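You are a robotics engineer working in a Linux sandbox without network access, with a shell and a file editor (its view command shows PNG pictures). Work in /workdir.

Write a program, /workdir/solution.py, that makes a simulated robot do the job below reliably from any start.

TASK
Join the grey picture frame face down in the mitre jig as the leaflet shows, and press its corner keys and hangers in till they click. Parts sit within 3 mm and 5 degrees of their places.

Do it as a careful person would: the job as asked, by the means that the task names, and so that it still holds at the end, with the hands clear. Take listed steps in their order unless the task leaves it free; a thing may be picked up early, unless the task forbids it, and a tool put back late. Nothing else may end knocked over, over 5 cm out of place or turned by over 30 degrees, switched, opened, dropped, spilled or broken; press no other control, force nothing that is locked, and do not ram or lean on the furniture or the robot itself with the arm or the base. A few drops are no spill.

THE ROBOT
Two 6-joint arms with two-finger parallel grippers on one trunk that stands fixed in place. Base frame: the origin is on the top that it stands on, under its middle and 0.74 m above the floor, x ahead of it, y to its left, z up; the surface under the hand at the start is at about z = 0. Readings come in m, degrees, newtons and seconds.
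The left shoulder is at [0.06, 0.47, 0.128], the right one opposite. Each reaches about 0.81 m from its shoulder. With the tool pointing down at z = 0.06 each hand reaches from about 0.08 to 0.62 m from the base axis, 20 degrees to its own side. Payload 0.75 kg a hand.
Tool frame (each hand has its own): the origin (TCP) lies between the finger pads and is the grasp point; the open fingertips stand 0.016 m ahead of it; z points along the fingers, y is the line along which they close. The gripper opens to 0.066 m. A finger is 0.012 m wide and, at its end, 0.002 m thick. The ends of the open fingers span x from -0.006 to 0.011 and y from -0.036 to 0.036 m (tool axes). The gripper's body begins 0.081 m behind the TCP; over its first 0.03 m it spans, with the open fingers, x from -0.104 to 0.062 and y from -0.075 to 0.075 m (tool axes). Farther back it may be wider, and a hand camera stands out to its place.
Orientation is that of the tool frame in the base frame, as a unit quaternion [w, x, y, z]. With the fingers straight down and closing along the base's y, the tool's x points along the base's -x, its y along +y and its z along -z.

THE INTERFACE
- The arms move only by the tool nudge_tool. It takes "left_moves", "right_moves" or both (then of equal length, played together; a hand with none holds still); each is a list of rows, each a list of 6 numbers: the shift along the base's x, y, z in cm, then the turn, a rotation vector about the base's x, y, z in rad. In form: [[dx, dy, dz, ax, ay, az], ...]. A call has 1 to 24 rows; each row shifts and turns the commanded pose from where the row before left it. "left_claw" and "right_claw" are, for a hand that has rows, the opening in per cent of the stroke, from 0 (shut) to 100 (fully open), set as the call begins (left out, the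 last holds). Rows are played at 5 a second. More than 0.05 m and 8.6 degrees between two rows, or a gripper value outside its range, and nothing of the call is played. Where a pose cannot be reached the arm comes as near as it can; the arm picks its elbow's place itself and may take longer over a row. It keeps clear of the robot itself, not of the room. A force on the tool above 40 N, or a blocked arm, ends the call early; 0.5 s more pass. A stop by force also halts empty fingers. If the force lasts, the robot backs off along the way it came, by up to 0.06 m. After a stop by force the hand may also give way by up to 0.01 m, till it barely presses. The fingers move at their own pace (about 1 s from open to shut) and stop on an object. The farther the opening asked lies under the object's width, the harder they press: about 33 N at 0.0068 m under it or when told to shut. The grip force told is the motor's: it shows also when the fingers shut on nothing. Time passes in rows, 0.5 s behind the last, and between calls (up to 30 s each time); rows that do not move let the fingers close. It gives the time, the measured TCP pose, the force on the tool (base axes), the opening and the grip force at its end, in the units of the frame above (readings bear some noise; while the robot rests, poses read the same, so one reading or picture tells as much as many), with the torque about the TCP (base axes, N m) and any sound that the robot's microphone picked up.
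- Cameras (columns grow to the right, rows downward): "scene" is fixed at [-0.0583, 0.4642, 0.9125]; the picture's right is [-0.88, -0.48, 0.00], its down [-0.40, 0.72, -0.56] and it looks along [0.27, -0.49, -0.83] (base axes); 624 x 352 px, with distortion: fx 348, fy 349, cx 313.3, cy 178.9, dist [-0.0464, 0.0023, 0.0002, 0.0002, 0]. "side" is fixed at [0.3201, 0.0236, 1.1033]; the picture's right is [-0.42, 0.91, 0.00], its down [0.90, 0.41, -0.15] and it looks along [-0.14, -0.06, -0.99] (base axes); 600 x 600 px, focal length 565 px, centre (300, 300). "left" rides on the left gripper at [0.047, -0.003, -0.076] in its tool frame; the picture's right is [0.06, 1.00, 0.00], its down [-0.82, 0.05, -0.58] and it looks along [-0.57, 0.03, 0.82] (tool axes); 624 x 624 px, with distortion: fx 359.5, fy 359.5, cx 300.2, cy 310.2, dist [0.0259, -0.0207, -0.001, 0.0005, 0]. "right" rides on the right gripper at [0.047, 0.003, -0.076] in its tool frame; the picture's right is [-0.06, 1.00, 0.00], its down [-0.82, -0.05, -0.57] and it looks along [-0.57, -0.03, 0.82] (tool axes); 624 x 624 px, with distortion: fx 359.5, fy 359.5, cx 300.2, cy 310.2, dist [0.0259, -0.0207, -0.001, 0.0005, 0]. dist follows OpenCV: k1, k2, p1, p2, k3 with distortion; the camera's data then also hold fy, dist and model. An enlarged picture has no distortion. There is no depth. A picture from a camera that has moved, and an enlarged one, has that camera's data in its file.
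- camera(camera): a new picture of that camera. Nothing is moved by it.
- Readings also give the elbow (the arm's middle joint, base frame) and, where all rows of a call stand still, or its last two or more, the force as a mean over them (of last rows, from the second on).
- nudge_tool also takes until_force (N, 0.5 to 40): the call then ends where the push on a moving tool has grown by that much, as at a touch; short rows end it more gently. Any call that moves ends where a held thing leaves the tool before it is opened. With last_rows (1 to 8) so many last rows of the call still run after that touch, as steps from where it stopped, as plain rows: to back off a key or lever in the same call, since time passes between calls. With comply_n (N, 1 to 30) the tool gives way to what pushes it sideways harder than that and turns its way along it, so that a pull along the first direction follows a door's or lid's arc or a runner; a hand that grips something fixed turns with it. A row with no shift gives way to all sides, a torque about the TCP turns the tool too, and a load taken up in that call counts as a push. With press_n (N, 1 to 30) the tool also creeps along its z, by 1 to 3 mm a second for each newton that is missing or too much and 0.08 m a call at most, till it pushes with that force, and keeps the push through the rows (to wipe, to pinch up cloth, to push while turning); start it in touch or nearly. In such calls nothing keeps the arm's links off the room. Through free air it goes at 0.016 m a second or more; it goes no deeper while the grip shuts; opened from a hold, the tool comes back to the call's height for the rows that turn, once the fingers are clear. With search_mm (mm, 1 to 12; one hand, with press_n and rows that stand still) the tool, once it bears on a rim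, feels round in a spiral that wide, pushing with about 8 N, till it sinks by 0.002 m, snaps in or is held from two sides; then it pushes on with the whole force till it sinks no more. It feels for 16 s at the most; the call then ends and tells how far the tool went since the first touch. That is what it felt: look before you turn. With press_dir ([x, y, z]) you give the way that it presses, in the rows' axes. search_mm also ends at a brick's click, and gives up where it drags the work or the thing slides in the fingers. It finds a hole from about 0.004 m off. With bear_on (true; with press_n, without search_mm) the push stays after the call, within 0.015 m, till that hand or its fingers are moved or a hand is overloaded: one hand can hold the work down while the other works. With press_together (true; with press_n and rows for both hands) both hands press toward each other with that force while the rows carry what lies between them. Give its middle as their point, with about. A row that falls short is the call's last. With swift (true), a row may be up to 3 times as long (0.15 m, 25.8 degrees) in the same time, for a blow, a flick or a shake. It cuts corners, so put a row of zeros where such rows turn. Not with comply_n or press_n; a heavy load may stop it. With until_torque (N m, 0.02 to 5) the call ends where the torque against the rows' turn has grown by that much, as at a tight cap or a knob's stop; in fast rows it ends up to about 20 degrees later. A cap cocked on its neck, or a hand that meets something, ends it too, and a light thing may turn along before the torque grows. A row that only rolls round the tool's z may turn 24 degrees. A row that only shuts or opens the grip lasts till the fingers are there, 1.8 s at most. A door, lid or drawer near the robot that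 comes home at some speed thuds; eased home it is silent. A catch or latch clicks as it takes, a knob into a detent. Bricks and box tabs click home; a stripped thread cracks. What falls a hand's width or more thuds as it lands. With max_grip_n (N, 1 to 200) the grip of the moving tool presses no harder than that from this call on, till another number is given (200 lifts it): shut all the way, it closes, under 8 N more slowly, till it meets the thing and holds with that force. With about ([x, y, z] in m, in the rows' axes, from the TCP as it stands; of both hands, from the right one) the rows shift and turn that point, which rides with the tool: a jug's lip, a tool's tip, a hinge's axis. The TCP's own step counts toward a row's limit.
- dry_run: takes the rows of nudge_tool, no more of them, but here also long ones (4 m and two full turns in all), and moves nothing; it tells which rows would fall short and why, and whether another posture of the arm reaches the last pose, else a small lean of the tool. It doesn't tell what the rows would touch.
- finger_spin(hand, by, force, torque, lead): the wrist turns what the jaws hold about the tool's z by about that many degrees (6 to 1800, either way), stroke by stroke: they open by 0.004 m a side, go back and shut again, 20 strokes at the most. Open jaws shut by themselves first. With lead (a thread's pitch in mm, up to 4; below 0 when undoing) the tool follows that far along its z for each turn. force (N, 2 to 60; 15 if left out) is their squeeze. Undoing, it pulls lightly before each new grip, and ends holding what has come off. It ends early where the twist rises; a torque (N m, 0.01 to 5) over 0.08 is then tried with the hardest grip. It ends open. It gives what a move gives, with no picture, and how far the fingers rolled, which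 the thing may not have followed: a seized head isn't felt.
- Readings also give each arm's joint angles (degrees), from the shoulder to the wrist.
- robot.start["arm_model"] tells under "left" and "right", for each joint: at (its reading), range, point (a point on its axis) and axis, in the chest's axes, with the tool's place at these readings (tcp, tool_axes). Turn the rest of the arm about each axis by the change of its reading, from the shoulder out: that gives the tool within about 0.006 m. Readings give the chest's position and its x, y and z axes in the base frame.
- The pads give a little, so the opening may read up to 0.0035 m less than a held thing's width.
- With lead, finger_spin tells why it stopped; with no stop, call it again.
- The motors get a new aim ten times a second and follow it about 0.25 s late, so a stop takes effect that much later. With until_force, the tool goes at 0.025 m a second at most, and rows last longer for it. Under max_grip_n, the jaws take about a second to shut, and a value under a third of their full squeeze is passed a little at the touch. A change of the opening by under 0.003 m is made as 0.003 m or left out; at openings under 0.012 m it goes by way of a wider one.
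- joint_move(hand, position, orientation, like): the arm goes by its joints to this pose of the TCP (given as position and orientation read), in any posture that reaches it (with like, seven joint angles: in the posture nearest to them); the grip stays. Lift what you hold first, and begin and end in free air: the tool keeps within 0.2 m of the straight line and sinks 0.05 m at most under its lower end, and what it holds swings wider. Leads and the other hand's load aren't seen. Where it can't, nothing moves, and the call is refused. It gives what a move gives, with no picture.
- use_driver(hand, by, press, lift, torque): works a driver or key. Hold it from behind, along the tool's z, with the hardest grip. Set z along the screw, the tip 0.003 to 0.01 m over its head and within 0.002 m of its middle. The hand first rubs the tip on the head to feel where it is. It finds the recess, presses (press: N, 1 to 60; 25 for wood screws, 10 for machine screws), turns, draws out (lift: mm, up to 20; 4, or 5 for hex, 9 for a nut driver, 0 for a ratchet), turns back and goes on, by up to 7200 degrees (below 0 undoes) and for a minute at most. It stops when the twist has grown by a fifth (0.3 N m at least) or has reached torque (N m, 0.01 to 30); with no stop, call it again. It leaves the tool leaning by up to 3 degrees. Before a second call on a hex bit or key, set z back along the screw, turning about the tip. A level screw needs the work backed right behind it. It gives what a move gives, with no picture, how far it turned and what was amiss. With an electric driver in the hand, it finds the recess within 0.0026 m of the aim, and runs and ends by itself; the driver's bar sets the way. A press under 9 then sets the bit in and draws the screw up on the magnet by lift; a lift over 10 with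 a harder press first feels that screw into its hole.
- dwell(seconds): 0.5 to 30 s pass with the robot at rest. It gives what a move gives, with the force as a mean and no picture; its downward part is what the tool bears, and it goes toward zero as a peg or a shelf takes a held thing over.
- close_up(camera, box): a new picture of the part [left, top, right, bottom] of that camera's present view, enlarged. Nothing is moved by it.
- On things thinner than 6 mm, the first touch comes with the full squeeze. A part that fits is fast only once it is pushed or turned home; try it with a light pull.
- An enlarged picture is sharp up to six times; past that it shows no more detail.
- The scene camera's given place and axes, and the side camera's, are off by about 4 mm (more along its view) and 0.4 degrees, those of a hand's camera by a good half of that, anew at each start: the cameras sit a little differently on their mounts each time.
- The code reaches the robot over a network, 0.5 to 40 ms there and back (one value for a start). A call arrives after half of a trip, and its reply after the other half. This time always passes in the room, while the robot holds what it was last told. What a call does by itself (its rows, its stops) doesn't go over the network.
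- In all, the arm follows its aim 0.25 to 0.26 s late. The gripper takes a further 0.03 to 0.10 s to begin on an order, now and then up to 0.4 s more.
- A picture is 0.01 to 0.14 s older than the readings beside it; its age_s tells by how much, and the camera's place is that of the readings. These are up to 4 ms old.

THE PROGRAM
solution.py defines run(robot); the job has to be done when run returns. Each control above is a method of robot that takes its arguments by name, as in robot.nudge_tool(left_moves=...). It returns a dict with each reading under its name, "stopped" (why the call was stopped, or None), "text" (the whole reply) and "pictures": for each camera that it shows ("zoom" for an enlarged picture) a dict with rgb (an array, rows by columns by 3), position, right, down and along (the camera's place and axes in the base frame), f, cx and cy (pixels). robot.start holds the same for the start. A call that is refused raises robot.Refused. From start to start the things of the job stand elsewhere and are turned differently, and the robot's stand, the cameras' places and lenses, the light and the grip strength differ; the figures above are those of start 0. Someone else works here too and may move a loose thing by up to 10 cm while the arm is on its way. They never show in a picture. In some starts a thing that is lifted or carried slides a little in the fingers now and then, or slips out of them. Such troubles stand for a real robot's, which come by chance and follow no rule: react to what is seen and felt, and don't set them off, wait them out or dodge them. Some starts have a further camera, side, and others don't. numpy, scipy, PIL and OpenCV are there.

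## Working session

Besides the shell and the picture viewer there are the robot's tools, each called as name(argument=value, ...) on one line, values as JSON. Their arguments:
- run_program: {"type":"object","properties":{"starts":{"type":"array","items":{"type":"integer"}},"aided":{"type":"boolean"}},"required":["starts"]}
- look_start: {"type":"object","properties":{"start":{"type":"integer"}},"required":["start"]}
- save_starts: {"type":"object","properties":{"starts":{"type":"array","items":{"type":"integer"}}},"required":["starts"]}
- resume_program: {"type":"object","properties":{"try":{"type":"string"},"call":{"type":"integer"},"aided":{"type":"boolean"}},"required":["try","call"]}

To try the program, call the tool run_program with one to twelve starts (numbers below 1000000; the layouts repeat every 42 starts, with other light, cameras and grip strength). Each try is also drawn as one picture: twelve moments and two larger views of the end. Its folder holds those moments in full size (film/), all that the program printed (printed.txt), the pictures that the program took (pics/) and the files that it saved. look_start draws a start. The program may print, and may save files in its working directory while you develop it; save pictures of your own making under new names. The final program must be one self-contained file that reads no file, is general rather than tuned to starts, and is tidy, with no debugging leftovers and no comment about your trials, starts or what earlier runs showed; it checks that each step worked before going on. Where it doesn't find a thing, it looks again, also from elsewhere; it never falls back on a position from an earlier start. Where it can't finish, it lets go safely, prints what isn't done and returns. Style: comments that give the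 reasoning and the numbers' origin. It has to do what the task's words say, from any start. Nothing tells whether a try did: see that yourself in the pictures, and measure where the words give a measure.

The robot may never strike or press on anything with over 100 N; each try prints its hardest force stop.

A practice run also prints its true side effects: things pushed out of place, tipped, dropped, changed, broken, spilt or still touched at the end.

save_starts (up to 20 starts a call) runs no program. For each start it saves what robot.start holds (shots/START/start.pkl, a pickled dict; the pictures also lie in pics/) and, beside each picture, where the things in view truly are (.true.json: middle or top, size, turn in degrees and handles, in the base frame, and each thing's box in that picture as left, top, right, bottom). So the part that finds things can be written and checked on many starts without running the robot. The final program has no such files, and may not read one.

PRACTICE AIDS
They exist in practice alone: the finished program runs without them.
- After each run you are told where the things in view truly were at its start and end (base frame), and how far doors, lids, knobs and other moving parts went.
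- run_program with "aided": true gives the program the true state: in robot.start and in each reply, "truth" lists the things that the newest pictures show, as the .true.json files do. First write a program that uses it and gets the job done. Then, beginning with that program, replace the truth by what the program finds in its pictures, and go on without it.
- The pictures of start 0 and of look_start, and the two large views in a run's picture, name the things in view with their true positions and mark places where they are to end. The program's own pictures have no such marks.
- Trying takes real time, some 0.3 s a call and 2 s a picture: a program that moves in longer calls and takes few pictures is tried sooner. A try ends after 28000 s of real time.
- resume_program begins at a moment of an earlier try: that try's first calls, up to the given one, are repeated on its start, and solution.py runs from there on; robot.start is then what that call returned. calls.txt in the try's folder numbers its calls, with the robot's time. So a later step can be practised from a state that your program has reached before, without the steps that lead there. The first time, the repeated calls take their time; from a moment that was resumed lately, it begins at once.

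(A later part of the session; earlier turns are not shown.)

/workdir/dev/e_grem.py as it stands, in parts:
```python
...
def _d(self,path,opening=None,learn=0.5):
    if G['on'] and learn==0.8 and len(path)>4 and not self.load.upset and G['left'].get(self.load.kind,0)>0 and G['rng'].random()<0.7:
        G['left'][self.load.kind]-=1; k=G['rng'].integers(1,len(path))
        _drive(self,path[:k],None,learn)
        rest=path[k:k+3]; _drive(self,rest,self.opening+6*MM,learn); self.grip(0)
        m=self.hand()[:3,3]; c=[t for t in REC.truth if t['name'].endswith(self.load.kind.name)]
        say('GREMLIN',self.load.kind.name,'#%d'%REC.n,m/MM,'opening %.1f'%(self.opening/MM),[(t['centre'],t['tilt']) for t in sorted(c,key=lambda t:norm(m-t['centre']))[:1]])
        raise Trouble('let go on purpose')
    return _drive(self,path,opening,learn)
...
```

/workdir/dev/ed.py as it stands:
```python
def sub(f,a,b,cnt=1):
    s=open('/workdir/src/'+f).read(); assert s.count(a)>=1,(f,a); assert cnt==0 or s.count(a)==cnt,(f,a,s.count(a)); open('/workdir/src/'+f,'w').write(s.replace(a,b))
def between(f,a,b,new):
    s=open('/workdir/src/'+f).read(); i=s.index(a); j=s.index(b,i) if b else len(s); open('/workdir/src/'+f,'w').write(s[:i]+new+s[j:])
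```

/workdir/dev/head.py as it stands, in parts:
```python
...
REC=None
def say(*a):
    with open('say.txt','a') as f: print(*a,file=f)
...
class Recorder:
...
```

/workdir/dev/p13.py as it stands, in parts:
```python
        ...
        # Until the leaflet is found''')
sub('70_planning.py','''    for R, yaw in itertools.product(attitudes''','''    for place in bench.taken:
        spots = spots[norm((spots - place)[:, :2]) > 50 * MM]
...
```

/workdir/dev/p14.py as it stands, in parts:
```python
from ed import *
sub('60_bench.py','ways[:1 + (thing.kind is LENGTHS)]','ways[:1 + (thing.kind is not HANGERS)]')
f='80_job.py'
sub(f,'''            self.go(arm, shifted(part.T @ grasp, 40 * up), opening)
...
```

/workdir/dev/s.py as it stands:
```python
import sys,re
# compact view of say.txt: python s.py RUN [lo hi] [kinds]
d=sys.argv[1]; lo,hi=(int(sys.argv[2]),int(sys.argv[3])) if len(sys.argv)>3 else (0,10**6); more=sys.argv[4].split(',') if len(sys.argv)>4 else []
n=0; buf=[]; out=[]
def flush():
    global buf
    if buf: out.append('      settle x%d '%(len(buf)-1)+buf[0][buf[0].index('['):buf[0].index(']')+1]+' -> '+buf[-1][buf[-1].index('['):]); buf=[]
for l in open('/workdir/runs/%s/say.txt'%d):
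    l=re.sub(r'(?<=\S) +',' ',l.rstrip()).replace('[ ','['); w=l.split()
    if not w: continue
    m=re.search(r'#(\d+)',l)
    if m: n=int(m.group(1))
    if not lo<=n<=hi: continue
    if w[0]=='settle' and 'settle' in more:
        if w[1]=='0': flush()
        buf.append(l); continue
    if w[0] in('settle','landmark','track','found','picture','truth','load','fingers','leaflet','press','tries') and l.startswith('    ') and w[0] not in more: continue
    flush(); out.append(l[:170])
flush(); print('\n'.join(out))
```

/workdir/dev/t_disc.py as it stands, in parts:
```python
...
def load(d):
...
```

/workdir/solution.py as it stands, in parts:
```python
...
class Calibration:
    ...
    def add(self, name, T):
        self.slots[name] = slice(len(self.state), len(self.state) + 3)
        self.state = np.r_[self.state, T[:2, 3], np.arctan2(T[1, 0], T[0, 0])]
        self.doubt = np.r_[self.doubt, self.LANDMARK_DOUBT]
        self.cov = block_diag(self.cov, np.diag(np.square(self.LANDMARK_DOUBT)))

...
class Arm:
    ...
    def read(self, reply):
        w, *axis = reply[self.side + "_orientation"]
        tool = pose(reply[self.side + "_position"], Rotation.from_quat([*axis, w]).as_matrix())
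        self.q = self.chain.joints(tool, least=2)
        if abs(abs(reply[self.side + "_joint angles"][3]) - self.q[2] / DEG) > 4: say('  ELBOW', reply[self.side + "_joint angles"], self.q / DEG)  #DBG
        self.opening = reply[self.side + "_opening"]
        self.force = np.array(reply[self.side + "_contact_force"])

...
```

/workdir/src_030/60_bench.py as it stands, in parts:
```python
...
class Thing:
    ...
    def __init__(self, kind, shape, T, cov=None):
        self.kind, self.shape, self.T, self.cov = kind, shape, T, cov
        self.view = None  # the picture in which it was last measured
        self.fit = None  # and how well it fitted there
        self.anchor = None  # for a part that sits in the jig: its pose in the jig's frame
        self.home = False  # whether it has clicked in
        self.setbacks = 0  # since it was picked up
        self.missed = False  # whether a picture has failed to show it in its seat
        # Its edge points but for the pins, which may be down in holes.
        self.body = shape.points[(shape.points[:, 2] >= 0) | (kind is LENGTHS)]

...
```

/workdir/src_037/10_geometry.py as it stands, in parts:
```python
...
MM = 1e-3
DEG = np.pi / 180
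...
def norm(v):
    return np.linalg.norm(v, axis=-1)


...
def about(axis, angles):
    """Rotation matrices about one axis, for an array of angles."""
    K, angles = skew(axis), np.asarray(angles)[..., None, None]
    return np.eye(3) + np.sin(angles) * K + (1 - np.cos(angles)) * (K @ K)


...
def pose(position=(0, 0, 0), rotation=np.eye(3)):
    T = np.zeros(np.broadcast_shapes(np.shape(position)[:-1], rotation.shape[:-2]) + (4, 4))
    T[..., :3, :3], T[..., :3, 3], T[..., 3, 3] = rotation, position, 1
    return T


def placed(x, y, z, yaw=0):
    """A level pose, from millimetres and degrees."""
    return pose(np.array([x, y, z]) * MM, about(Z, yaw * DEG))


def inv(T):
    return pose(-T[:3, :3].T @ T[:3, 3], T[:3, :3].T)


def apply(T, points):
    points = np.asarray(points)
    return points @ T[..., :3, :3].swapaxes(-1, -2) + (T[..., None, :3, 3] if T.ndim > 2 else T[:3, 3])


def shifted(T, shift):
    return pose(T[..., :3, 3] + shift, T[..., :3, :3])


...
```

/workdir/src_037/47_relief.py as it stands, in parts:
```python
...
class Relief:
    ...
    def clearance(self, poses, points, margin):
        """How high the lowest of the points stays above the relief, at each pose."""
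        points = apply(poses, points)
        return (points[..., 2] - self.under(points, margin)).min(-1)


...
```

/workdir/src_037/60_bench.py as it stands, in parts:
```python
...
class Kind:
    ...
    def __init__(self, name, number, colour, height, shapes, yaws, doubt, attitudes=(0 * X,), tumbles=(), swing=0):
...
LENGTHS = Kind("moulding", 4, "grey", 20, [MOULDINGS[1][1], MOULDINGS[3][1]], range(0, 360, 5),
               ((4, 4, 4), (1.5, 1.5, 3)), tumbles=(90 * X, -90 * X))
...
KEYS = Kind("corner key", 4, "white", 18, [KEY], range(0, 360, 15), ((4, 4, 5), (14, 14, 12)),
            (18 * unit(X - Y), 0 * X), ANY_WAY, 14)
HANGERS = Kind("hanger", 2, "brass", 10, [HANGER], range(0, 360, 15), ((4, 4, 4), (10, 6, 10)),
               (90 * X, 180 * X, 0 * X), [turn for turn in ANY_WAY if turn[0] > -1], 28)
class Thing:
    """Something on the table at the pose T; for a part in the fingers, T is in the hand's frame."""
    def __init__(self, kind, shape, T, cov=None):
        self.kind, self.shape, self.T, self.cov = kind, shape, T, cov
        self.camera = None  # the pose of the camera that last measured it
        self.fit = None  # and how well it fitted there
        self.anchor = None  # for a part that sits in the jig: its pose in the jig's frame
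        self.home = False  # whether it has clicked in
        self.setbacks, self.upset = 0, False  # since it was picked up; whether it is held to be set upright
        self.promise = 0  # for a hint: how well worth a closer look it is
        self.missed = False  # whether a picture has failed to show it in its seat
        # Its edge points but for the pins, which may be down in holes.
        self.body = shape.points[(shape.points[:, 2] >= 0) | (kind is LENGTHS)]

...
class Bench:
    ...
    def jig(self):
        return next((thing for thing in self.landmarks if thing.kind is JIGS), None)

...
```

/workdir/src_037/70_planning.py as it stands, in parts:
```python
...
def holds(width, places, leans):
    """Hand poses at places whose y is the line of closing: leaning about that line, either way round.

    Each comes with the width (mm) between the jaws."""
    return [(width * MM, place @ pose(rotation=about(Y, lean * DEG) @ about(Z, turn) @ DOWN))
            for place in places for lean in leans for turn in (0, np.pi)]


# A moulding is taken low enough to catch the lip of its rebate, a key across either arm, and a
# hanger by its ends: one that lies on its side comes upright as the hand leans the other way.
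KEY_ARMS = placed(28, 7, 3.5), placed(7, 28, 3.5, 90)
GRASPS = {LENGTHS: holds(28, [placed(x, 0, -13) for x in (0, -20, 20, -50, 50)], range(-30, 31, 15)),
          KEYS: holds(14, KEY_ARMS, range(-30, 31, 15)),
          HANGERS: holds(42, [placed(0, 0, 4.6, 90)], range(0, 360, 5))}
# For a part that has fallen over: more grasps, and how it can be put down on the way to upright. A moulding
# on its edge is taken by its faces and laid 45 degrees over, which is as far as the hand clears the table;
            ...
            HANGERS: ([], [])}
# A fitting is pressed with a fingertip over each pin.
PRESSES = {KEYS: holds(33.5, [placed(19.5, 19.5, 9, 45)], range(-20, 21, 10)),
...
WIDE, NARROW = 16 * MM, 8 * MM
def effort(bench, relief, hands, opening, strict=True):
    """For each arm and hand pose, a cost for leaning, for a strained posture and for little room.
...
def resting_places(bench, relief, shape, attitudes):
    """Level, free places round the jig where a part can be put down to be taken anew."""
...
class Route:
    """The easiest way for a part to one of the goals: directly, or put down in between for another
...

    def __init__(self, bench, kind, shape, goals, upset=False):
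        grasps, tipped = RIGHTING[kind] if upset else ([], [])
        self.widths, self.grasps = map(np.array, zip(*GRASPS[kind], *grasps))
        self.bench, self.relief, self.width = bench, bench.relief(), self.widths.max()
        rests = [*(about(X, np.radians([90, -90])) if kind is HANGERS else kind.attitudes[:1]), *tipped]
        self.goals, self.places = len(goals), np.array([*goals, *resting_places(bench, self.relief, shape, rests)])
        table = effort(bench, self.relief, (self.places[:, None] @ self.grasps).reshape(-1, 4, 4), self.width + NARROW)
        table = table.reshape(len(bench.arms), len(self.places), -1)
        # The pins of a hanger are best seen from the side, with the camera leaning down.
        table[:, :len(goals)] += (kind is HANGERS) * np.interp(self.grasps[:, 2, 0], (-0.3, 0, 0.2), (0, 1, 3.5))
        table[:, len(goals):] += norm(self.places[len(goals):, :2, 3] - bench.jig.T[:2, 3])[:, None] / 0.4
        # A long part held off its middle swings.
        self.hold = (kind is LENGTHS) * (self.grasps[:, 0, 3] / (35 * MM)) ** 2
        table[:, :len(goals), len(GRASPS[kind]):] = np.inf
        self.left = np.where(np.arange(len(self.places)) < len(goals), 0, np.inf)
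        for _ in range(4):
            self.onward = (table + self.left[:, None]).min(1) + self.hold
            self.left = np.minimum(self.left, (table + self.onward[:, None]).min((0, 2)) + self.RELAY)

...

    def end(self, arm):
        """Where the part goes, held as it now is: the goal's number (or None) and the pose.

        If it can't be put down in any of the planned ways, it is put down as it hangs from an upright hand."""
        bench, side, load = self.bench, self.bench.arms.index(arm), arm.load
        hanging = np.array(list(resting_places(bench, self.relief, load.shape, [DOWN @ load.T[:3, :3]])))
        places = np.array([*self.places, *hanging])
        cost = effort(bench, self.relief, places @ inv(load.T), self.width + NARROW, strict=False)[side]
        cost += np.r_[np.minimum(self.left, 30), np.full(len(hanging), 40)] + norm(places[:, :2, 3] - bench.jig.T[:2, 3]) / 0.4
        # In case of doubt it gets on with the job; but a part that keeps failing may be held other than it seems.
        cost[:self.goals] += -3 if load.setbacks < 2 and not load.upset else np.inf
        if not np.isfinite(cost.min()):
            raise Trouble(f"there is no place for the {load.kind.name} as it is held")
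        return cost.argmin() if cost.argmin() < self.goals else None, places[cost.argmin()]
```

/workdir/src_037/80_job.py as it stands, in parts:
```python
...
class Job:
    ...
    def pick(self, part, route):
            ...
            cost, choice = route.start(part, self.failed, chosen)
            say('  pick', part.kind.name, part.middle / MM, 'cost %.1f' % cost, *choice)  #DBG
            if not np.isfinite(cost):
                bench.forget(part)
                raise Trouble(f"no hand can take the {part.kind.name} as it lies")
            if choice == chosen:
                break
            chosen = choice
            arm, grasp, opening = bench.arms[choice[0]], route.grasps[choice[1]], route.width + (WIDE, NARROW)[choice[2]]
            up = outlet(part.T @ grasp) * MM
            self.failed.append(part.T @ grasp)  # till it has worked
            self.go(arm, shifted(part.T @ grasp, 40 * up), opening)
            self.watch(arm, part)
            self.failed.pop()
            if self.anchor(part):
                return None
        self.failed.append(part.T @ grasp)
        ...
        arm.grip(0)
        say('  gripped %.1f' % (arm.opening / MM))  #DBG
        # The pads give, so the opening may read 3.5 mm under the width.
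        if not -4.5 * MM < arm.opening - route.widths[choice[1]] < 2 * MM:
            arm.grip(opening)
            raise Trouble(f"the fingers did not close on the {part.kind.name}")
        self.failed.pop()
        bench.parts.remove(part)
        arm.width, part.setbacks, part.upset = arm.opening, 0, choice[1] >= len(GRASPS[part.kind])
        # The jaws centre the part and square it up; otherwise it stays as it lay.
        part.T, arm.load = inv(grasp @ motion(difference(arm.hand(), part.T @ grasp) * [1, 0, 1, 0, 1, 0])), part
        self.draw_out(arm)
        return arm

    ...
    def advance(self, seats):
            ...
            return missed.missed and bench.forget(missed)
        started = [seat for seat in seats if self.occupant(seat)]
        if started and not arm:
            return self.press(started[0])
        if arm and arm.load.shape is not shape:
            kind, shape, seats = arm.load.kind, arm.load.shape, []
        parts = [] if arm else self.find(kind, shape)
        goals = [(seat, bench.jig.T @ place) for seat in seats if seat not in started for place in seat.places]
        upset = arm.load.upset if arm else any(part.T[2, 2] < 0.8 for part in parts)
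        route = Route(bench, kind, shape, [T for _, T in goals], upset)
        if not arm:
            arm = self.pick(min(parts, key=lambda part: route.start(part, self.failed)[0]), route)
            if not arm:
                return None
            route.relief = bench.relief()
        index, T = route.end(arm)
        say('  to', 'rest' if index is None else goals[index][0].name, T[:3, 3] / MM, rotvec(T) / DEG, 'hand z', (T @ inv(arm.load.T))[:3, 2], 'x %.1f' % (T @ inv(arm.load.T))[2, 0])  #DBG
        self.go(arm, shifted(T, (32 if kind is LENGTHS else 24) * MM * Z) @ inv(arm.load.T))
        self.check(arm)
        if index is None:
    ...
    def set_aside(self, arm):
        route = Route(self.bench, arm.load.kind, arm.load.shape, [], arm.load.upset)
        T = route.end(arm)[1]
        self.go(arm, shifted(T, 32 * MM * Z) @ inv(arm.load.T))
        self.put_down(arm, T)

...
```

View /workdir/dev/m.png

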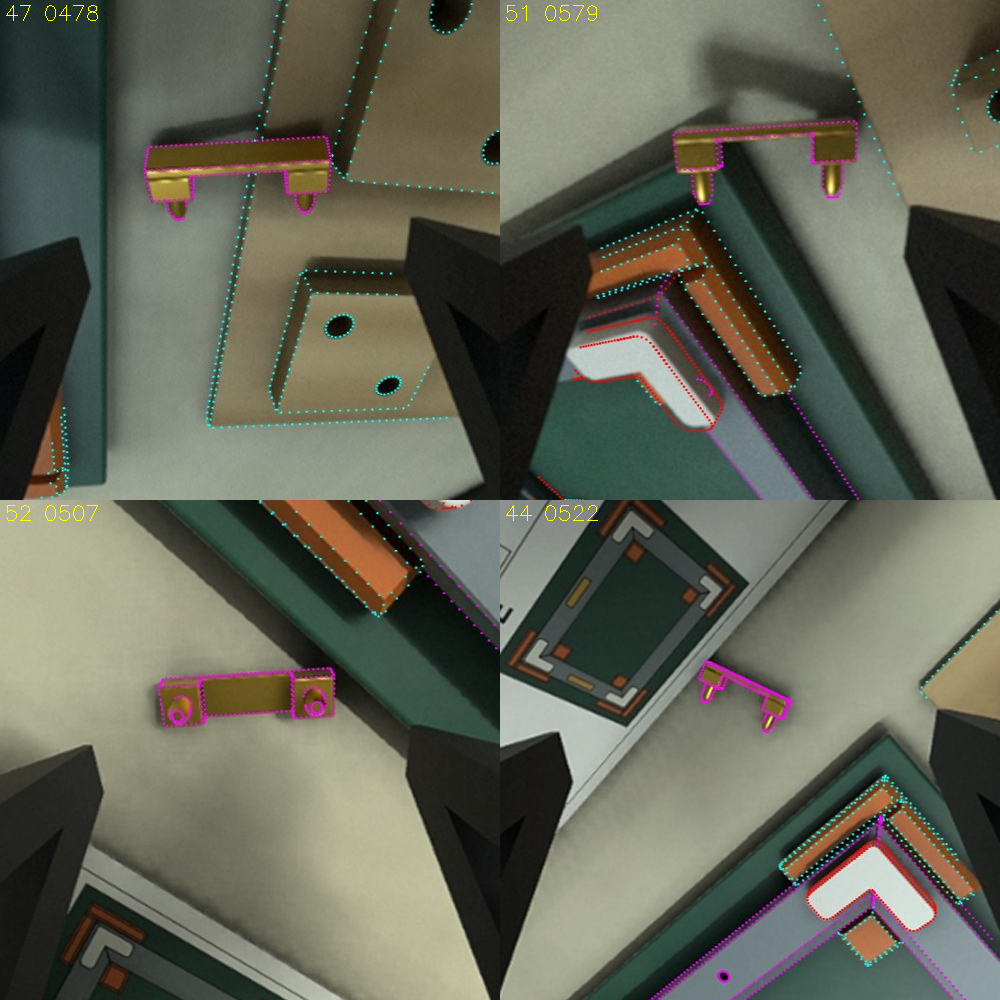

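```bash
cd /workdir/dev; cat > p15.py <<'E'
from ed import *
f='70_planning.py'
between(f,'# For a part that has fallen over','# A fitting is pressed','''# For a part that has fallen badly: spare grasps, and more ways of putting it down in between.
# A moulding on its edge is taken by its faces and laid 45 degrees over, as far as the hand clears the table.
# A key on its back is taken from an arm's free end and stood on its edge.
# A hanger with no room at an end is taken across a foot, or from its top to a pin's tip, and moved into the open.
RESCUES = {LENGTHS: (holds(20, [placed(x, y, -10) @ rolled(roll)
                                for x in (0, -20, 20) for y, roll in ((-3, 90), (1, -90))], (-15, 0, 15)),
                     about(X, np.radians([45, -45, 90, -90]))),
           KEYS: (holds(14, KEY_ARMS, range(45, 211, 10)), (about(X, 90 * DEG), about(Y, -90 * DEG))),
           HANGERS: (holds(9.6, [placed(x, 0, 4.6) for x in (16, -16)], (-30, 0, 30, 150, 165, 180, 195, 210))
                     + holds(16.9, [placed(x, 2 * side, -0.15) @ rolled(90 * side)
                                    for x in (16, -16) for side in (1, -1)], range(-30, 31, 15)),
                     [about(X, np.pi)])}
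''')
sub(f,'''# A moulding is taken low enough''','''def rolled(degrees):
    return pose(rotation=about(X, degrees * DEG))


# A moulding is taken low enough''')
between(f,'    def __init__(self, bench, kind, shape, goals','    def end(self','''    def __init__(self, bench, kind, shape, goals, rescue=False):
        spare, rests = RESCUES[kind] if rescue else ([], [])
        self.widths, self.grasps = map(np.array, zip(*GRASPS[kind], *spare))
        self.bench, self.relief, self.goals = bench, bench.relief(), len(goals)
        rests = [*(about(X, np.radians([90, -90])) if kind is HANGERS else kind.attitudes[:1]), *rests]
        self.places = np.array([*goals, *resting_places(bench, self.relief, shape, rests)])
        table = self.efforts(self.relief, self.places, NARROW)
        # The pins of a hanger are best seen from the side, with the camera leaning down.
        table[:, :len(goals)] += (kind is HANGERS) * np.interp(self.grasps[:, 2, 0], (-0.3, 0, 0.2), (0, 1, 3.5))
        table[:, :len(goals), len(GRASPS[kind]):] = np.inf
        table[:, len(goals):] += norm(self.places[len(goals):, :2, 3] - bench.jig.T[:2, 3])[:, None] / 0.4
        # A long part held off its middle swings.
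        swing = (kind is LENGTHS) * (self.grasps[:, 0, 3] / (35 * MM)) ** 2
        # The cost that is left from each place on, and from each arm and grasp on.
        self.left = np.where(np.arange(len(self.places)) < len(goals), 0, np.inf)
        for _ in range(5):
            self.onward = (table + self.left[:, None]).min(1) + swing
            self.left = np.minimum(self.left, (table + self.onward[:, None]).min((0, 2)) + self.RELAY)

    def efforts(self, relief, places, room):
        """The effort for each arm, place of the part and grasp, with the jaws wider than the part by room."""
        table = np.zeros((len(self.bench.arms), len(places), len(self.grasps)))
        for width in np.unique(self.widths):
            hands = places[:, None] @ self.grasps[self.widths == width]
            cost = effort(self.bench, relief, hands.reshape(-1, 4, 4), width + room)
            table[..., self.widths == width] = cost.reshape(-1, *hands.shape[:2])
        return table

    def start(self, part, failed, chosen=None):
        """The cost of the whole way, and the numbers of the arm, the grasp and the opening to begin with.

        It shuns hand poses that have failed, and stays with what was chosen unless that is clearly worse."""
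        relief = self.bench.relief(but=part)
        # A part that seems sunk in the table has been measured too low.
        T = shifted(part.T, Z * np.clip(-relief.clearance(part.T, part.body, -4), 0, 3 * MM))
        cost = np.stack([self.efforts(relief, T[None], room)[:, 0] + np.minimum(self.onward, 60) + extra
                         for room, extra in ((WIDE, 0), (NARROW, 1.2))], -1)
        for hand in failed:
            apart = norm((T @ self.grasps - hand)[:, :3].swapaxes(1, 2))
            cost += 5 * np.exp(-(apart[:, 3] / 0.015) ** 2 - (apart[:, 0] / 0.4) ** 2)[:, None]
        if chosen:
            cost[chosen] -= 1
        return cost.min(), np.unravel_index(cost.argmin(), cost.shape)

''')
sub(f,'places @ inv(load.T), self.width + NARROW, strict=False)','places @ inv(load.T), arm.width + NARROW, strict=False)')
sub(f,'not load.upset','not load.rescued')
sub('60_bench.py','''        self.setbacks, self.upset = 0, False  # since it was picked up; whether it is held to be set upright
''','''        self.setbacks = 0  # since it was picked up
        self.rescued = False  # whether it is held by a spare grasp
''')
f='80_job.py'
sub(f,'''route.width + (WIDE, NARROW)[choice[2]]''','''route.widths[choice[1]] + (WIDE, NARROW)[choice[2]]''')
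sub(f,'part.setbacks, part.upset =','part.setbacks, part.rescued =')
sub(f,'[], arm.load.upset)','[], arm.load.rescued)')
between(f,'        upset = arm.load.upset if arm','            if not arm:\n                return None','''        places = [T for _, T in goals]
        route = Route(bench, kind, shape, places, bool(arm) and arm.load.rescued)
        if not arm:
            # The usual ways cost up to 15 or so, even with two new grasps in between.
            if min(route.start(part, self.failed)[0] for part in parts) > 17:
                route = Route(bench, kind, shape, places, rescue=True)
            arm = self.pick(min(parts, key=lambda part: route.start(part, self.failed)[0]), route)
''')
E
python p15.py; sed -i 's/load.upset/load.rescued/' e_grem.py; grep -n "upset\|route.width\b" ../src/*.py; cd ..; python build.py e_job; grep -h "  pick" runs/03[23]*/say.txt | awk '{for(i=1;i<=NF;i++) if($i=="cost") print $2,int($(i+1))}' | sort | uniq -c | sort -k2,2 -k3,3n | awk '{printf "%s:%s(%s) ",$2,$3,$1}'; for s in 47 51 52 44; do grep "== stage" runs/038_start$s/say.txt | grep -v "'far hanger', 'left" | grep hanger | head -1; done
```

```text
2069 lines
corner:0(71) corner:1(15) corner:2(4) corner:3(1) corner:4(2) corner:5(2) corner:6(1) corner:7(1) hanger:0(1) hanger:1(1) hanger:2(1) hanger:3(12) hanger:4(9) hanger:5(8) hanger:6(6) hanger:7(6) hanger:8(12) hanger:9(8) hanger:10(5) hanger:11(1) moulding:0(84) moulding:1(14) moulding:4(7) moulding:5(7) moulding:9(1) moulding:10(1) moulding:11(1) moulding:12(1) moulding:13(1) moulding:15(1) moulding:28(1) == stage #456 t=823 wall 995 280MB ['far hanger']
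== stage #565 t=956 wall 1183 281MB ['left hanger']
== stage #494 t=818 wall 989 281MB ['far hanger']
== stage #520 t=903 wall 1119 280MB ['far hanger']
```

resume_program(try="038_start47", call=456, aided=true)

```text
start 47: the program ran to its end; ended at 4325 s after 490 calls; force stops 0; side effects: none; picture: runs/039_start47/film.png
truly, at the start (base frame, m): plain long moulding middle [0.251, 0.19, 0.016], turned 178.0 degrees; plain short moulding middle [0.322, 0.33, 0.016], turned 1.0 degrees; drilled long moulding middle [0.324, 0.27, 0.016], turned 1.0 degrees; drilled short moulding middle [0.289, 0.133, 0.016], turned -5.0 degrees; corner key middle [0.287, -0.465, 0.009], turned -142.0 degrees; corner key middle [0.37, -0.476, 0.012], turned -61.0 degrees; corner key middle [0.212, -0.413, 0.017], turned 174.0 degrees; corner key middle [0.439, -0.382, 0.009], turned -9.0 degrees; bridge hanger middle [0.405, -0.262, 0.011], turned -57.0 degrees; bridge hanger middle [0.248, -0.351, 0.011], turned -171.0 degrees; mitre jig middle [0.29, -0.08, 0.014], turned -90.0 degrees; fittings board middle [0.31, -0.36, 0.009], turned -90.0 degrees; moulding board middle [0.324, 0.24, 0.003], turned -89.0 degrees; joining leaflet middle [0.587, -0.098, 0.133], turned -90.0 degrees; lantern plinth middle [0.571, -0.553, 0.012], turned -112.0 degrees
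truly, at the end (base frame, m): plain long moulding middle [0.214, -0.08, 0.024], turned -90.0 degrees; plain short moulding middle [0.29, -0.186, 0.024], turned 0.0 degrees; drilled long moulding middle [0.367, -0.081, 0.024], turned 90.0 degrees; drilled short moulding middle [0.291, 0.026, 0.024], turned -180.0 degrees; corner key middle [0.224, 0.016, 0.034], turned -91.0 degrees; corner key middle [0.357, 0.016, 0.034], turned -179.0 degrees; corner key middle [0.224, -0.176, 0.035], turned 0.0 degrees; corner key middle [0.357, -0.177, 0.034], turned 90.0 degrees; bridge hanger middle [0.291, 0.029, 0.035], turned 1.0 degrees; bridge hanger middle [0.287, -0.256, 0.009], turned -77.0 degrees; fittings board middle [0.31, -0.36, 0.009], turned -90.0 degrees; moulding board middle [0.324, 0.24, 0.003], turned -89.0 degrees; lantern plinth middle [0.571, -0.553, 0.012], turned -112.0 degrees
Setback: no moulding that is needed can be found
Setback: no moulding that is needed can be found
Setback: no moulding that is needed can be found
Not done: drilled long moulding, plain long moulding, drilled short moulding, plain short moulding, near right corner key, far right corner key, far left corner key, near left corner key, far hanger, left hanger
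```

resume_program(try="038_start44", call=520, aided=true)

```text
start 44: the program ran to its end; ended at 3887 s after 511 calls; force stops 0; side effects: none; picture: runs/040_start44/film.png
truly, at the start (base frame, m): plain long moulding middle [0.32, 0.345, 0.016], turned 0.0 degrees; plain short moulding middle [0.33, 0.5, 0.016], turned 151.0 degrees; drilled long moulding middle [0.32, 0.405, 0.016], turned 0.0 degrees; drilled short moulding middle [0.371, 0.262, 0.016], turned -4.0 degrees; corner key middle [0.221, -0.328, 0.009], turned 179.0 degrees; corner key middle [0.235, -0.243, 0.017], turned -86.0 degrees; corner key middle [0.308, -0.143, 0.017], turned -86.0 degrees; corner key middle [0.387, -0.269, 0.018], turned 130.0 degrees; bridge hanger middle [0.423, -0.128, 0.009], turned -16.0 degrees; bridge hanger middle [0.376, -0.197, 0.011], turned 18.0 degrees; fittings board middle [0.305, -0.201, 0.009], turned -86.0 degrees; mitre jig middle [0.29, 0.07, 0.014], turned -90.0 degrees; moulding board middle [0.32, 0.375, 0.003], turned -90.0 degrees; joining leaflet middle [0.581, 0.072, 0.133], turned -89.0 degrees; lantern plinth middle [0.562, -0.404, 0.012], turned -101.0 degrees
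truly, at the end (base frame, m): plain long moulding middle [0.215, 0.071, 0.024], turned -90.0 degrees; plain short moulding middle [0.291, -0.036, 0.024], turned 0.0 degrees; drilled long moulding middle [0.366, 0.07, 0.024], turned 90.0 degrees; drilled short moulding middle [0.291, 0.177, 0.024], turned 180.0 degrees; corner key middle [0.224, -0.026, 0.034], turned 0.0 degrees; corner key middle [0.357, 0.167, 0.034], turned 180.0 degrees; corner key middle [0.357, -0.026, 0.034], turned 90.0 degrees; corner key middle [0.224, 0.167, 0.034], turned -89.0 degrees; bridge hanger middle [0.291, 0.18, 0.035], turned 180.0 degrees; bridge hanger middle [0.462, -0.036, 0.005], turned -158.0 degrees; moulding board middle [0.32, 0.375, 0.003], turned -90.0 degrees; lantern plinth middle [0.562, -0.404, 0.012], turned -101.0 degrees; fittings board middle [0.302, -0.203, 0.009], turned -86.0 degrees
Setback: no moulding that is needed can be found
Setback: no moulding that is needed can be found
Setback: no moulding that is needed can be found
Not done: drilled long moulding, plain long moulding, drilled short moulding, plain short moulding, near right corner key, far right corner key, far left corner key, near left corner key, far hanger, left hanger
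```

```bash
cd /workdir; cat > dev/e_resume.py <<'E'
# practice only: a resumed run is told what is already seated
_run=run; _survey=Job.survey
def _s(self):
    _survey(self); b=self.bench; J=b.jig.T
    seen=[t for r in REC.all for t in r]; jig=[t for t in seen if t['name']=='mitre jig'][0]; TJ=placed(jig['centre'][0]*1000,jig['centre'][1]*1000,0,jig['yaw']+90)
    for seat in itertools.chain(*self.steps):
        m=apply(TJ@seat.places[0],seat.shape.middle)
        if any(norm(m-t['centre'])<3*MM for t in seen):
            p=Thing(seat.kind,seat.shape,J@seat.places[0],np.zeros((6,6))); p.anchor=seat.places[0]; p.home=seat.kind is not LENGTHS; seat.part=p
            b.parts=[q for q in b.parts if q.kind is not p.kind or norm(q.middle-p.middle)>.02]+[p]
    b.fallen|={KEYS,HANGERS}; say('seated',[s.name for s in itertools.chain(*self.steps) if s.part])
Job.survey=_s
_w=Recorder.w
def _ww(s,name,kw,r):
    s.__dict__.setdefault('all',[]).append(r.get('truth') or []); _w(s,name,kw,r)
Recorder.w=_ww
def run(robot):
    try: _run(Recorder(robot))
    except Exception: say(_tb.format_exc()); print(_tb.format_exc()[-600:])
E
grep -n "missed" src/*.py | cut -c1-170; python dev/s.py 039_start47 0 40 found | grep -v "key\|hanger" | cut -c1-120 | head -12
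```

```text
src/60_bench.py:47:        self.missed = False  # whether a picture has failed to show it in its seat
src/60_bench.py:263:            part.T, part.cov, part.camera, part.fit, part.missed = T, fit.cov, view.pose, fit, False
src/60_bench.py:265:            part.missed |= near and fit.share > 0.5 and fit.score < 0.3
src/80_job.py:380:        missed = next((part for part in bench.parts if part.missed), None)
src/80_job.py:381:        if missed and not arm:
src/80_job.py:382:            bench.look(self.face(missed.middle, 0.26))
src/80_job.py:383:            say('  recheck', missed.kind.name, missed.missed)  #DBG
src/80_job.py:384:            return missed.missed and bench.forget(missed)
    found jig [286.4 -94.6 19.1] 0.57/0.57/0.82*
    found board [328.9 232.8 0.0] 0.86/0.92/0.20 0.25/0.92/0.31 0.25/0.93/0.31 0.86/0.92/0.20*
    found board [303.8 -366.7 5.8] 0.88/0.99/0.19 0.78/0.98/0.20* 0.88/0.99/0.19 0.47/0.99/0.25
    found board [318.8 233.8 -0.6] 0.90/0.97/0.79 0.90/0.97/0.79 0.90/0.97/0.79* 0.22/0.79/0.84
    found board [304.7 -357.1 4.3] 0.81/0.93/0.64 0.81/0.93/0.64* 0.38/0.74/0.64 0.76/0.91/0.63
    found moulding [362.2 -80.4 32.9] 0.59/0.46/1.00 0.56/0.26/0.98 0.64/0.71/1.00* 0.52/0.35/1.00
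    found moulding [210.4 -94.1 23.8] 0.70/0.65/0.68 0.78/0.67/0.70* 0.71/0.65/0.69 0.66/0.73/0.89
    found moulding [294.2 28.5 34.5] 0.33/0.17/0.94 0.53/0.22/1.00*
    found moulding [207.0 -84.2 29.9] 0.51/0.32/1.00 0.64/0.66/0.99* 0.58/0.47/0.97 0.52/0.23/0.97
    found moulding [332.1 -10.4 48.6] 0.13/-0.00/0.55*
    found moulding [210.1 -87.4 32.2] 0.55/0.03/0.96 0.72/0.69/0.97* 0.68/0.54/1.00 0.47/0.52/1.00
    found moulding [206.6 -77.1 30.1] 0.65/0.62/0.45 0.74/0.89/0.45* 0.47/0.31/0.47 0.69/0.57/0.52
```

```bash
cd /workdir/dev; cat > p16.py <<'E'
from ed import *
sub('60_bench.py','''            part.missed |= near and fit.share > 0.5 and fit.score < 0.3
''','''            pinned = part.kind is LENGTHS and any(other.home for other in self.parts)
            part.missed |= near and fit.share > 0.5 and fit.score < 0.3 and not pinned
''')
E
python p16.py; cd ..; python build.py e_resume
```

```text
2085 lines
```

resume_program(try="038_start47", call=456, aided=true)

```text
start 47: the program ran to its end; ended at 964 s after 66 calls; force stops 0; side effects: none; picture: runs/041_start47/film.png
truly, at the start (base frame, m): plain long moulding middle [0.251, 0.19, 0.016], turned 178.0 degrees; plain short moulding middle [0.322, 0.33, 0.016], turned 1.0 degrees; drilled long moulding middle [0.324, 0.27, 0.016], turned 1.0 degrees; drilled short moulding middle [0.289, 0.133, 0.016], turned -5.0 degrees; corner key middle [0.287, -0.465, 0.009], turned -142.0 degrees; corner key middle [0.37, -0.476, 0.012], turned -61.0 degrees; corner key middle [0.212, -0.413, 0.017], turned 174.0 degrees; corner key middle [0.439, -0.382, 0.009], turned -9.0 degrees; bridge hanger middle [0.405, -0.262, 0.011], turned -57.0 degrees; bridge hanger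 middle [0.248, -0.351, 0.011], turned -171.0 degrees; mitre jig middle [0.29, -0.08, 0.014], turned -90.0 degrees; fittings board middle [0.31, -0.36, 0.009], turned -90.0 degrees; moulding board middle [0.324, 0.24, 0.003], turned -89.0 degrees; joining leaflet middle [0.587, -0.098, 0.133], turned -90.0 degrees; lantern plinth middle [0.571, -0.553, 0.012], turned -112.0 degrees
truly, at the end (base frame, m): plain long moulding middle [0.214, -0.08, 0.024], turned -90.0 degrees; plain short moulding middle [0.291, -0.186, 0.024], turned 0.0 degrees; drilled long moulding middle [0.367, -0.081, 0.024], turned 90.0 degrees; drilled short moulding middle [0.291, 0.026, 0.024], turned 180.0 degrees; corner key middle [0.224, 0.016, 0.034], turned -91.0 degrees; corner key middle [0.357, 0.016, 0.034], turned -179.0 degrees; corner key middle [0.224, -0.176, 0.035], turned 0.0 degrees; corner key middle [0.357, -0.177, 0.034], turned 90.0 degrees; bridge hanger middle [0.291, 0.029, 0.035], turned 1.0 degrees; bridge hanger middle [0.37, -0.081, 0.035], turned -89.0 degrees; fittings board middle [0.31, -0.36, 0.009], turned -90.0 degrees; moulding board middle [0.324, 0.24, 0.003], turned -89.0 degrees; lantern plinth middle [0.571, -0.553, 0.012], turned -112.0 degrees
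The frame is joined; all keys and hangers are in.
```

resume_program(try="038_start44", call=520, aided=true)

```text
start 44: the program ran to its end; ended at 1055 s after 68 calls; force stops 0; side effects: none; picture: runs/042_start44/film.png
truly, at the start (base frame, m): plain long moulding middle [0.32, 0.345, 0.016], turned 0.0 degrees; plain short moulding middle [0.33, 0.5, 0.016], turned 151.0 degrees; drilled long moulding middle [0.32, 0.405, 0.016], turned 0.0 degrees; drilled short moulding middle [0.371, 0.262, 0.016], turned -4.0 degrees; corner key middle [0.221, -0.328, 0.009], turned 179.0 degrees; corner key middle [0.235, -0.243, 0.017], turned -86.0 degrees; corner key middle [0.308, -0.143, 0.017], turned -86.0 degrees; corner key middle [0.387, -0.269, 0.018], turned 130.0 degrees; bridge hanger middle [0.423, -0.128, 0.009], turned -16.0 degrees; bridge hanger middle [0.376, -0.197, 0.011], turned 18.0 degrees; fittings board middle [0.305, -0.201, 0.009], turned -86.0 degrees; mitre jig middle [0.29, 0.07, 0.014], turned -90.0 degrees; moulding board middle [0.32, 0.375, 0.003], turned -90.0 degrees; joining leaflet middle [0.581, 0.072, 0.133], turned -89.0 degrees; lantern plinth middle [0.562, -0.404, 0.012], turned -101.0 degrees
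truly, at the end (base frame, m): plain long moulding middle [0.215, 0.071, 0.024], turned -90.0 degrees; plain short moulding middle [0.29, -0.036, 0.024], turned 0.0 degrees; drilled long moulding middle [0.366, 0.071, 0.024], turned 90.0 degrees; drilled short moulding middle [0.291, 0.176, 0.024], turned 180.0 degrees; corner key middle [0.224, -0.026, 0.034], turned 0.0 degrees; corner key middle [0.357, 0.167, 0.034], turned 180.0 degrees; corner key middle [0.357, -0.026, 0.034], turned 90.0 degrees; corner key middle [0.224, 0.167, 0.034], turned -89.0 degrees; bridge hanger middle [0.291, 0.179, 0.035], turned 180.0 degrees; bridge hanger middle [0.369, 0.071, 0.035], turned -90.0 degrees; moulding board middle [0.32, 0.375, 0.003], turned -90.0 degrees; fittings board middle [0.302, -0.203, 0.009], turned -86.0 degrees; lantern plinth middle [0.562, -0.404, 0.012], turned -101.0 degrees
The frame is joined; all keys and hangers are in.
```

resume_program(try="038_start52", call=494, aided=true)

```text
start 52: the program ran to its end; ended at 1001 s after 98 calls; force stops 0; side effects: none; picture: runs/043_start52/film.png
truly, at the start (base frame, m): plain long moulding middle [0.287, 0.267, 0.016], turned -10.0 degrees; plain short moulding middle [0.391, 0.388, 0.016], turned 9.0 degrees; drilled long moulding middle [0.297, 0.326, 0.016], turned -10.0 degrees; drilled short moulding middle [0.276, 0.208, 0.016], turned -10.0 degrees; corner key middle [0.218, -0.289, 0.015], turned 64.0 degrees; corner key middle [0.29, -0.42, 0.009], turned -158.0 degrees; corner key middle [0.215, -0.199, 0.012], turned -99.0 degrees; corner key middle [0.318, -0.347, 0.017], turned -90.0 degrees; bridge hanger middle [0.393, -0.421, 0.009], turned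 113.0 degrees; bridge hanger middle [0.379, -0.274, 0.011], turned -60.0 degrees; fittings board middle [0.31, -0.31, 0.009], turned -90.0 degrees; mitre jig middle [0.29, -0.03, 0.014], turned -90.0 degrees; joining leaflet middle [0.58, 0.035, 0.133], turned -89.0 degrees; moulding board middle [0.292, 0.296, 0.003], turned -100.0 degrees; lantern plinth middle [0.607, -0.544, 0.012], turned -85.0 degrees
truly, at the end (base frame, m): plain long moulding middle [0.214, -0.029, 0.024], turned -90.0 degrees; plain short moulding middle [0.291, -0.136, 0.024], turned 0.0 degrees; drilled long moulding middle [0.366, -0.029, 0.024], turned 90.0 degrees; drilled short moulding middle [0.291, 0.077, 0.024], turned -180.0 degrees; corner key middle [0.357, 0.067, 0.035], turned 179.0 degrees; corner key middle [0.224, -0.126, 0.035], turned 0.0 degrees; corner key middle [0.224, 0.067, 0.034], turned -90.0 degrees; corner key middle [0.357, -0.126, 0.035], turned 91.0 degrees; bridge hanger middle [0.369, -0.029, 0.035], turned 91.0 degrees; bridge hanger middle [0.291, 0.08, 0.035], turned -180.0 degrees; fittings board middle [0.309, -0.31, 0.009], turned -90.0 degrees; moulding board middle [0.292, 0.296, 0.003], turned -100.0 degrees; lantern plinth middle [0.607, -0.544, 0.012], turned -85.0 degrees
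The frame is joined; all keys and hangers are in.
```

resume_program(try="038_start51", call=565, aided=true)

```text
start 51: the program ran to its end; ended at 1122 s after 81 calls; force stops 0; side effects: none; picture: runs/044_start51/film.png
truly, at the start (base frame, m): plain long moulding middle [0.3, 0.254, 0.016], turned 0.0 degrees; plain short moulding middle [0.282, 0.382, 0.016], turned 8.0 degrees; drilled long moulding middle [0.3, 0.314, 0.016], turned 0.0 degrees; drilled short moulding middle [0.286, 0.162, 0.016], turned 178.0 degrees; corner key middle [0.27, -0.255, 0.015], turned -50.0 degrees; corner key middle [0.222, -0.412, 0.012], turned -60.0 degrees; corner key middle [0.365, -0.219, 0.016], turned -111.0 degrees; corner key middle [0.318, -0.347, 0.017], turned -90.0 degrees; bridge hanger middle [0.258, -0.305, 0.011], turned -176.0 degrees; bridge hanger middle [0.415, -0.299, 0.011], turned 93.0 degrees; mitre jig middle [0.29, -0.03, 0.014], turned -90.0 degrees; moulding board middle [0.3, 0.284, 0.003], turned -90.0 degrees; fittings board middle [0.31, -0.31, 0.009], turned -90.0 degrees; joining leaflet middle [0.562, -0.064, 0.133], turned -90.0 degrees
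truly, at the end (base frame, m): plain long moulding middle [0.214, -0.03, 0.024], turned -90.0 degrees; plain short moulding middle [0.29, -0.136, 0.024], turned 0.0 degrees; drilled long moulding middle [0.367, -0.03, 0.024], turned 90.0 degrees; drilled short moulding middle [0.291, 0.076, 0.024], turned -180.0 degrees; corner key middle [0.224, -0.126, 0.034], turned -1.0 degrees; corner key middle [0.357, 0.066, 0.035], turned 179.0 degrees; corner key middle [0.224, 0.066, 0.034], turned -91.0 degrees; corner key middle [0.357, -0.127, 0.034], turned 90.0 degrees; bridge hanger middle [0.37, -0.03, 0.035], turned 90.0 degrees; bridge hanger middle [0.291, 0.079, 0.035], turned -179.0 degrees; fittings board middle [0.309, -0.311, 0.009], turned -90.0 degrees; moulding board middle [0.3, 0.284, 0.003], turned -90.0 degrees; lantern plinth middle [0.573, -0.532, 0.012], turned -100.0 degrees
The frame is joined; all keys and hangers are in.
```

```bash
cd /workdir; cp -r src src_044; python build.py; cp solution.py dev/final_044.py; awk 'length>120' solution.py | wc -l; awk 'length>120{print FNR": "length}' solution.py | tr '\n' ' '; sed -n '/def strain(self, q):/,/def nudge/p' src/50_arm.py | tail -22
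```

```text
1977 lines
13
822: 132 1103: 128 1150: 129 1164: 121 1220: 126 1246: 122 1306: 121 1331: 124 1370: 126 1514: 127 1639: 121 1721: 133 1756: 122     def strain(self, q):
        return self.chain.strain(q) + sum(8 * np.exp(-(norm(q - other) / (25 * DEG)) ** 2) for other in self.blocked)

    def play(self, aims, opening=None):
        """Plays the joint aims as rows, then two still rows, in which the joints creep to rest."""
        rows, aims = [], np.array(aims)
        poses = self.chain.forward(aims - self.chain.leverage(aims) * self.DROOP @ np.eye(6)[1:5])
        for A, B in zip(poses, poses[1:]):
            row = np.r_[100 * (B - A)[:3, 3], rotvec(B[:3, :3] @ A[:3, :3].T)]
            count = 1 + int(max(norm(row[:3]) / 4.5, norm(row[3:]) / (8 * DEG)))
            rows += [(row / count).tolist()] * count
        rows += [[0.0] * 6] * 2
        claw = {} if opening is None else {self.side + "_claw": float(np.clip(100 * opening / STROKE, 0, 100))}
        for first in range(0, len(rows), 24):
            stopped = self.nudge(rows[first:first + 24], **claw)
            if stopped:
                raise Trouble(f"the {self.side} arm was {stopped}")

    def nudge(self, rows, **options):
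```

```bash
cd /workdir; awk 'length>120{print FNR": "$0}' solution.py; python -m pyflakes solution.py 2>&1 | head; python - <<'E'
import re,ast
s=open('/workdir/solution.py').read()
t=ast.parse(s)
names=set()
for n in ast.walk(t):
    if isinstance(n,(ast.FunctionDef,ast.ClassDef)): names.add(n.name)
    if isinstance(n,ast.Name) and isinstance(n.ctx,ast.Store): names.add(n.id)
    if isinstance(n,ast.Attribute) and isinstance(n.ctx,ast.Store): names.add(n.attr)
print([n for n in names if len(re.findall(r'\b%s\b'%n,s))<2])
for f in ast.walk(t):
    if isinstance(f,ast.FunctionDef):
        st={n.id for n in ast.walk(f) if isinstance(n,ast.Name) and isinstance(n.ctx,ast.Store)}|{a.arg for a in f.args.args}; ld={n.id for n in ast.walk(f) if isinstance(n,ast.Name) and isinstance(n.ctx,ast.Load)}
        if st-ld-{'_','self'}: print(f.name,st-ld-{'_','self'})
E
```

```text
822:             chance = np.c_[np.linalg.inv(self.jacobian(HAND)) * scale * np.repeat([0.4, 0.1], 3), 0.12 * np.diag(self.band(self.q))]
1103:         ups = np.unique([*np.eye(3), *-np.eye(3), *(R[2].round(6) + 0 for R in self.kind.attitudes)], axis=0) @ self.T[:3, :3].T
1150:             count, enough = len(visible_edges(view, landmark.shape, ways[0][1], covers)[0]), 55 if landmark.kind is JIGS else 120
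1164:         flat = np.linalg.inv(np.linalg.inv(cov) + np.linalg.inv(level_doubt(thing.shape, thing.T, (99, (0.4, 0.4, 99)))))
1220:             rivals = fallen and kind is LENGTHS and self.rolled_mouldings(view, free) or self.rivals(view, kind, free, fallen)
1246:         places = pose(GRID[175:265:2, 195:425:3].reshape(-1, 3), about(Z, np.radians([[-3], [0], [3]]))).reshape(-1, 4, 4)
1306:         ground = Relief([(t.shape, t.T) for t in self.landmarks + self.parts if t.kind not in (KEYS, HANGERS) or t.home])
1331:             part.kind is hint.kind and part.seen_in(view) and part.shape.distance(apply(inv(part.T), hint.middle)) < 10 * MM
1370:                   spread(np.array(shift), np.array(turn), inv(load.T)), *how) for handicap, swing, shift, turn, *how in tries]
1514:         cost += np.r_[np.minimum(self.left, 30), np.full(len(hanging), 40)] + norm(places[:, :2, 3] - bench.jig.T[:2, 3]) / 0.4
1639:                 bench.hints = [hint for hint in bench.hints if hint.kind is not kind or norm(hint.middle - point) > 0.03]
1721:             arm, grasp, opening = bench.arms[choice[0]], route.grasps[choice[1]], route.widths[choice[1]] + (WIDE, NARROW)[choice[2]]
1756:         stuck = [(board, pin) for board in self.bench.landmarks if board.shape is FITTINGS_BOARD and arm.load.kind is KEYS
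python3.13: No module named pyflakes
[]
confirm {'aside', 'turn'}
```

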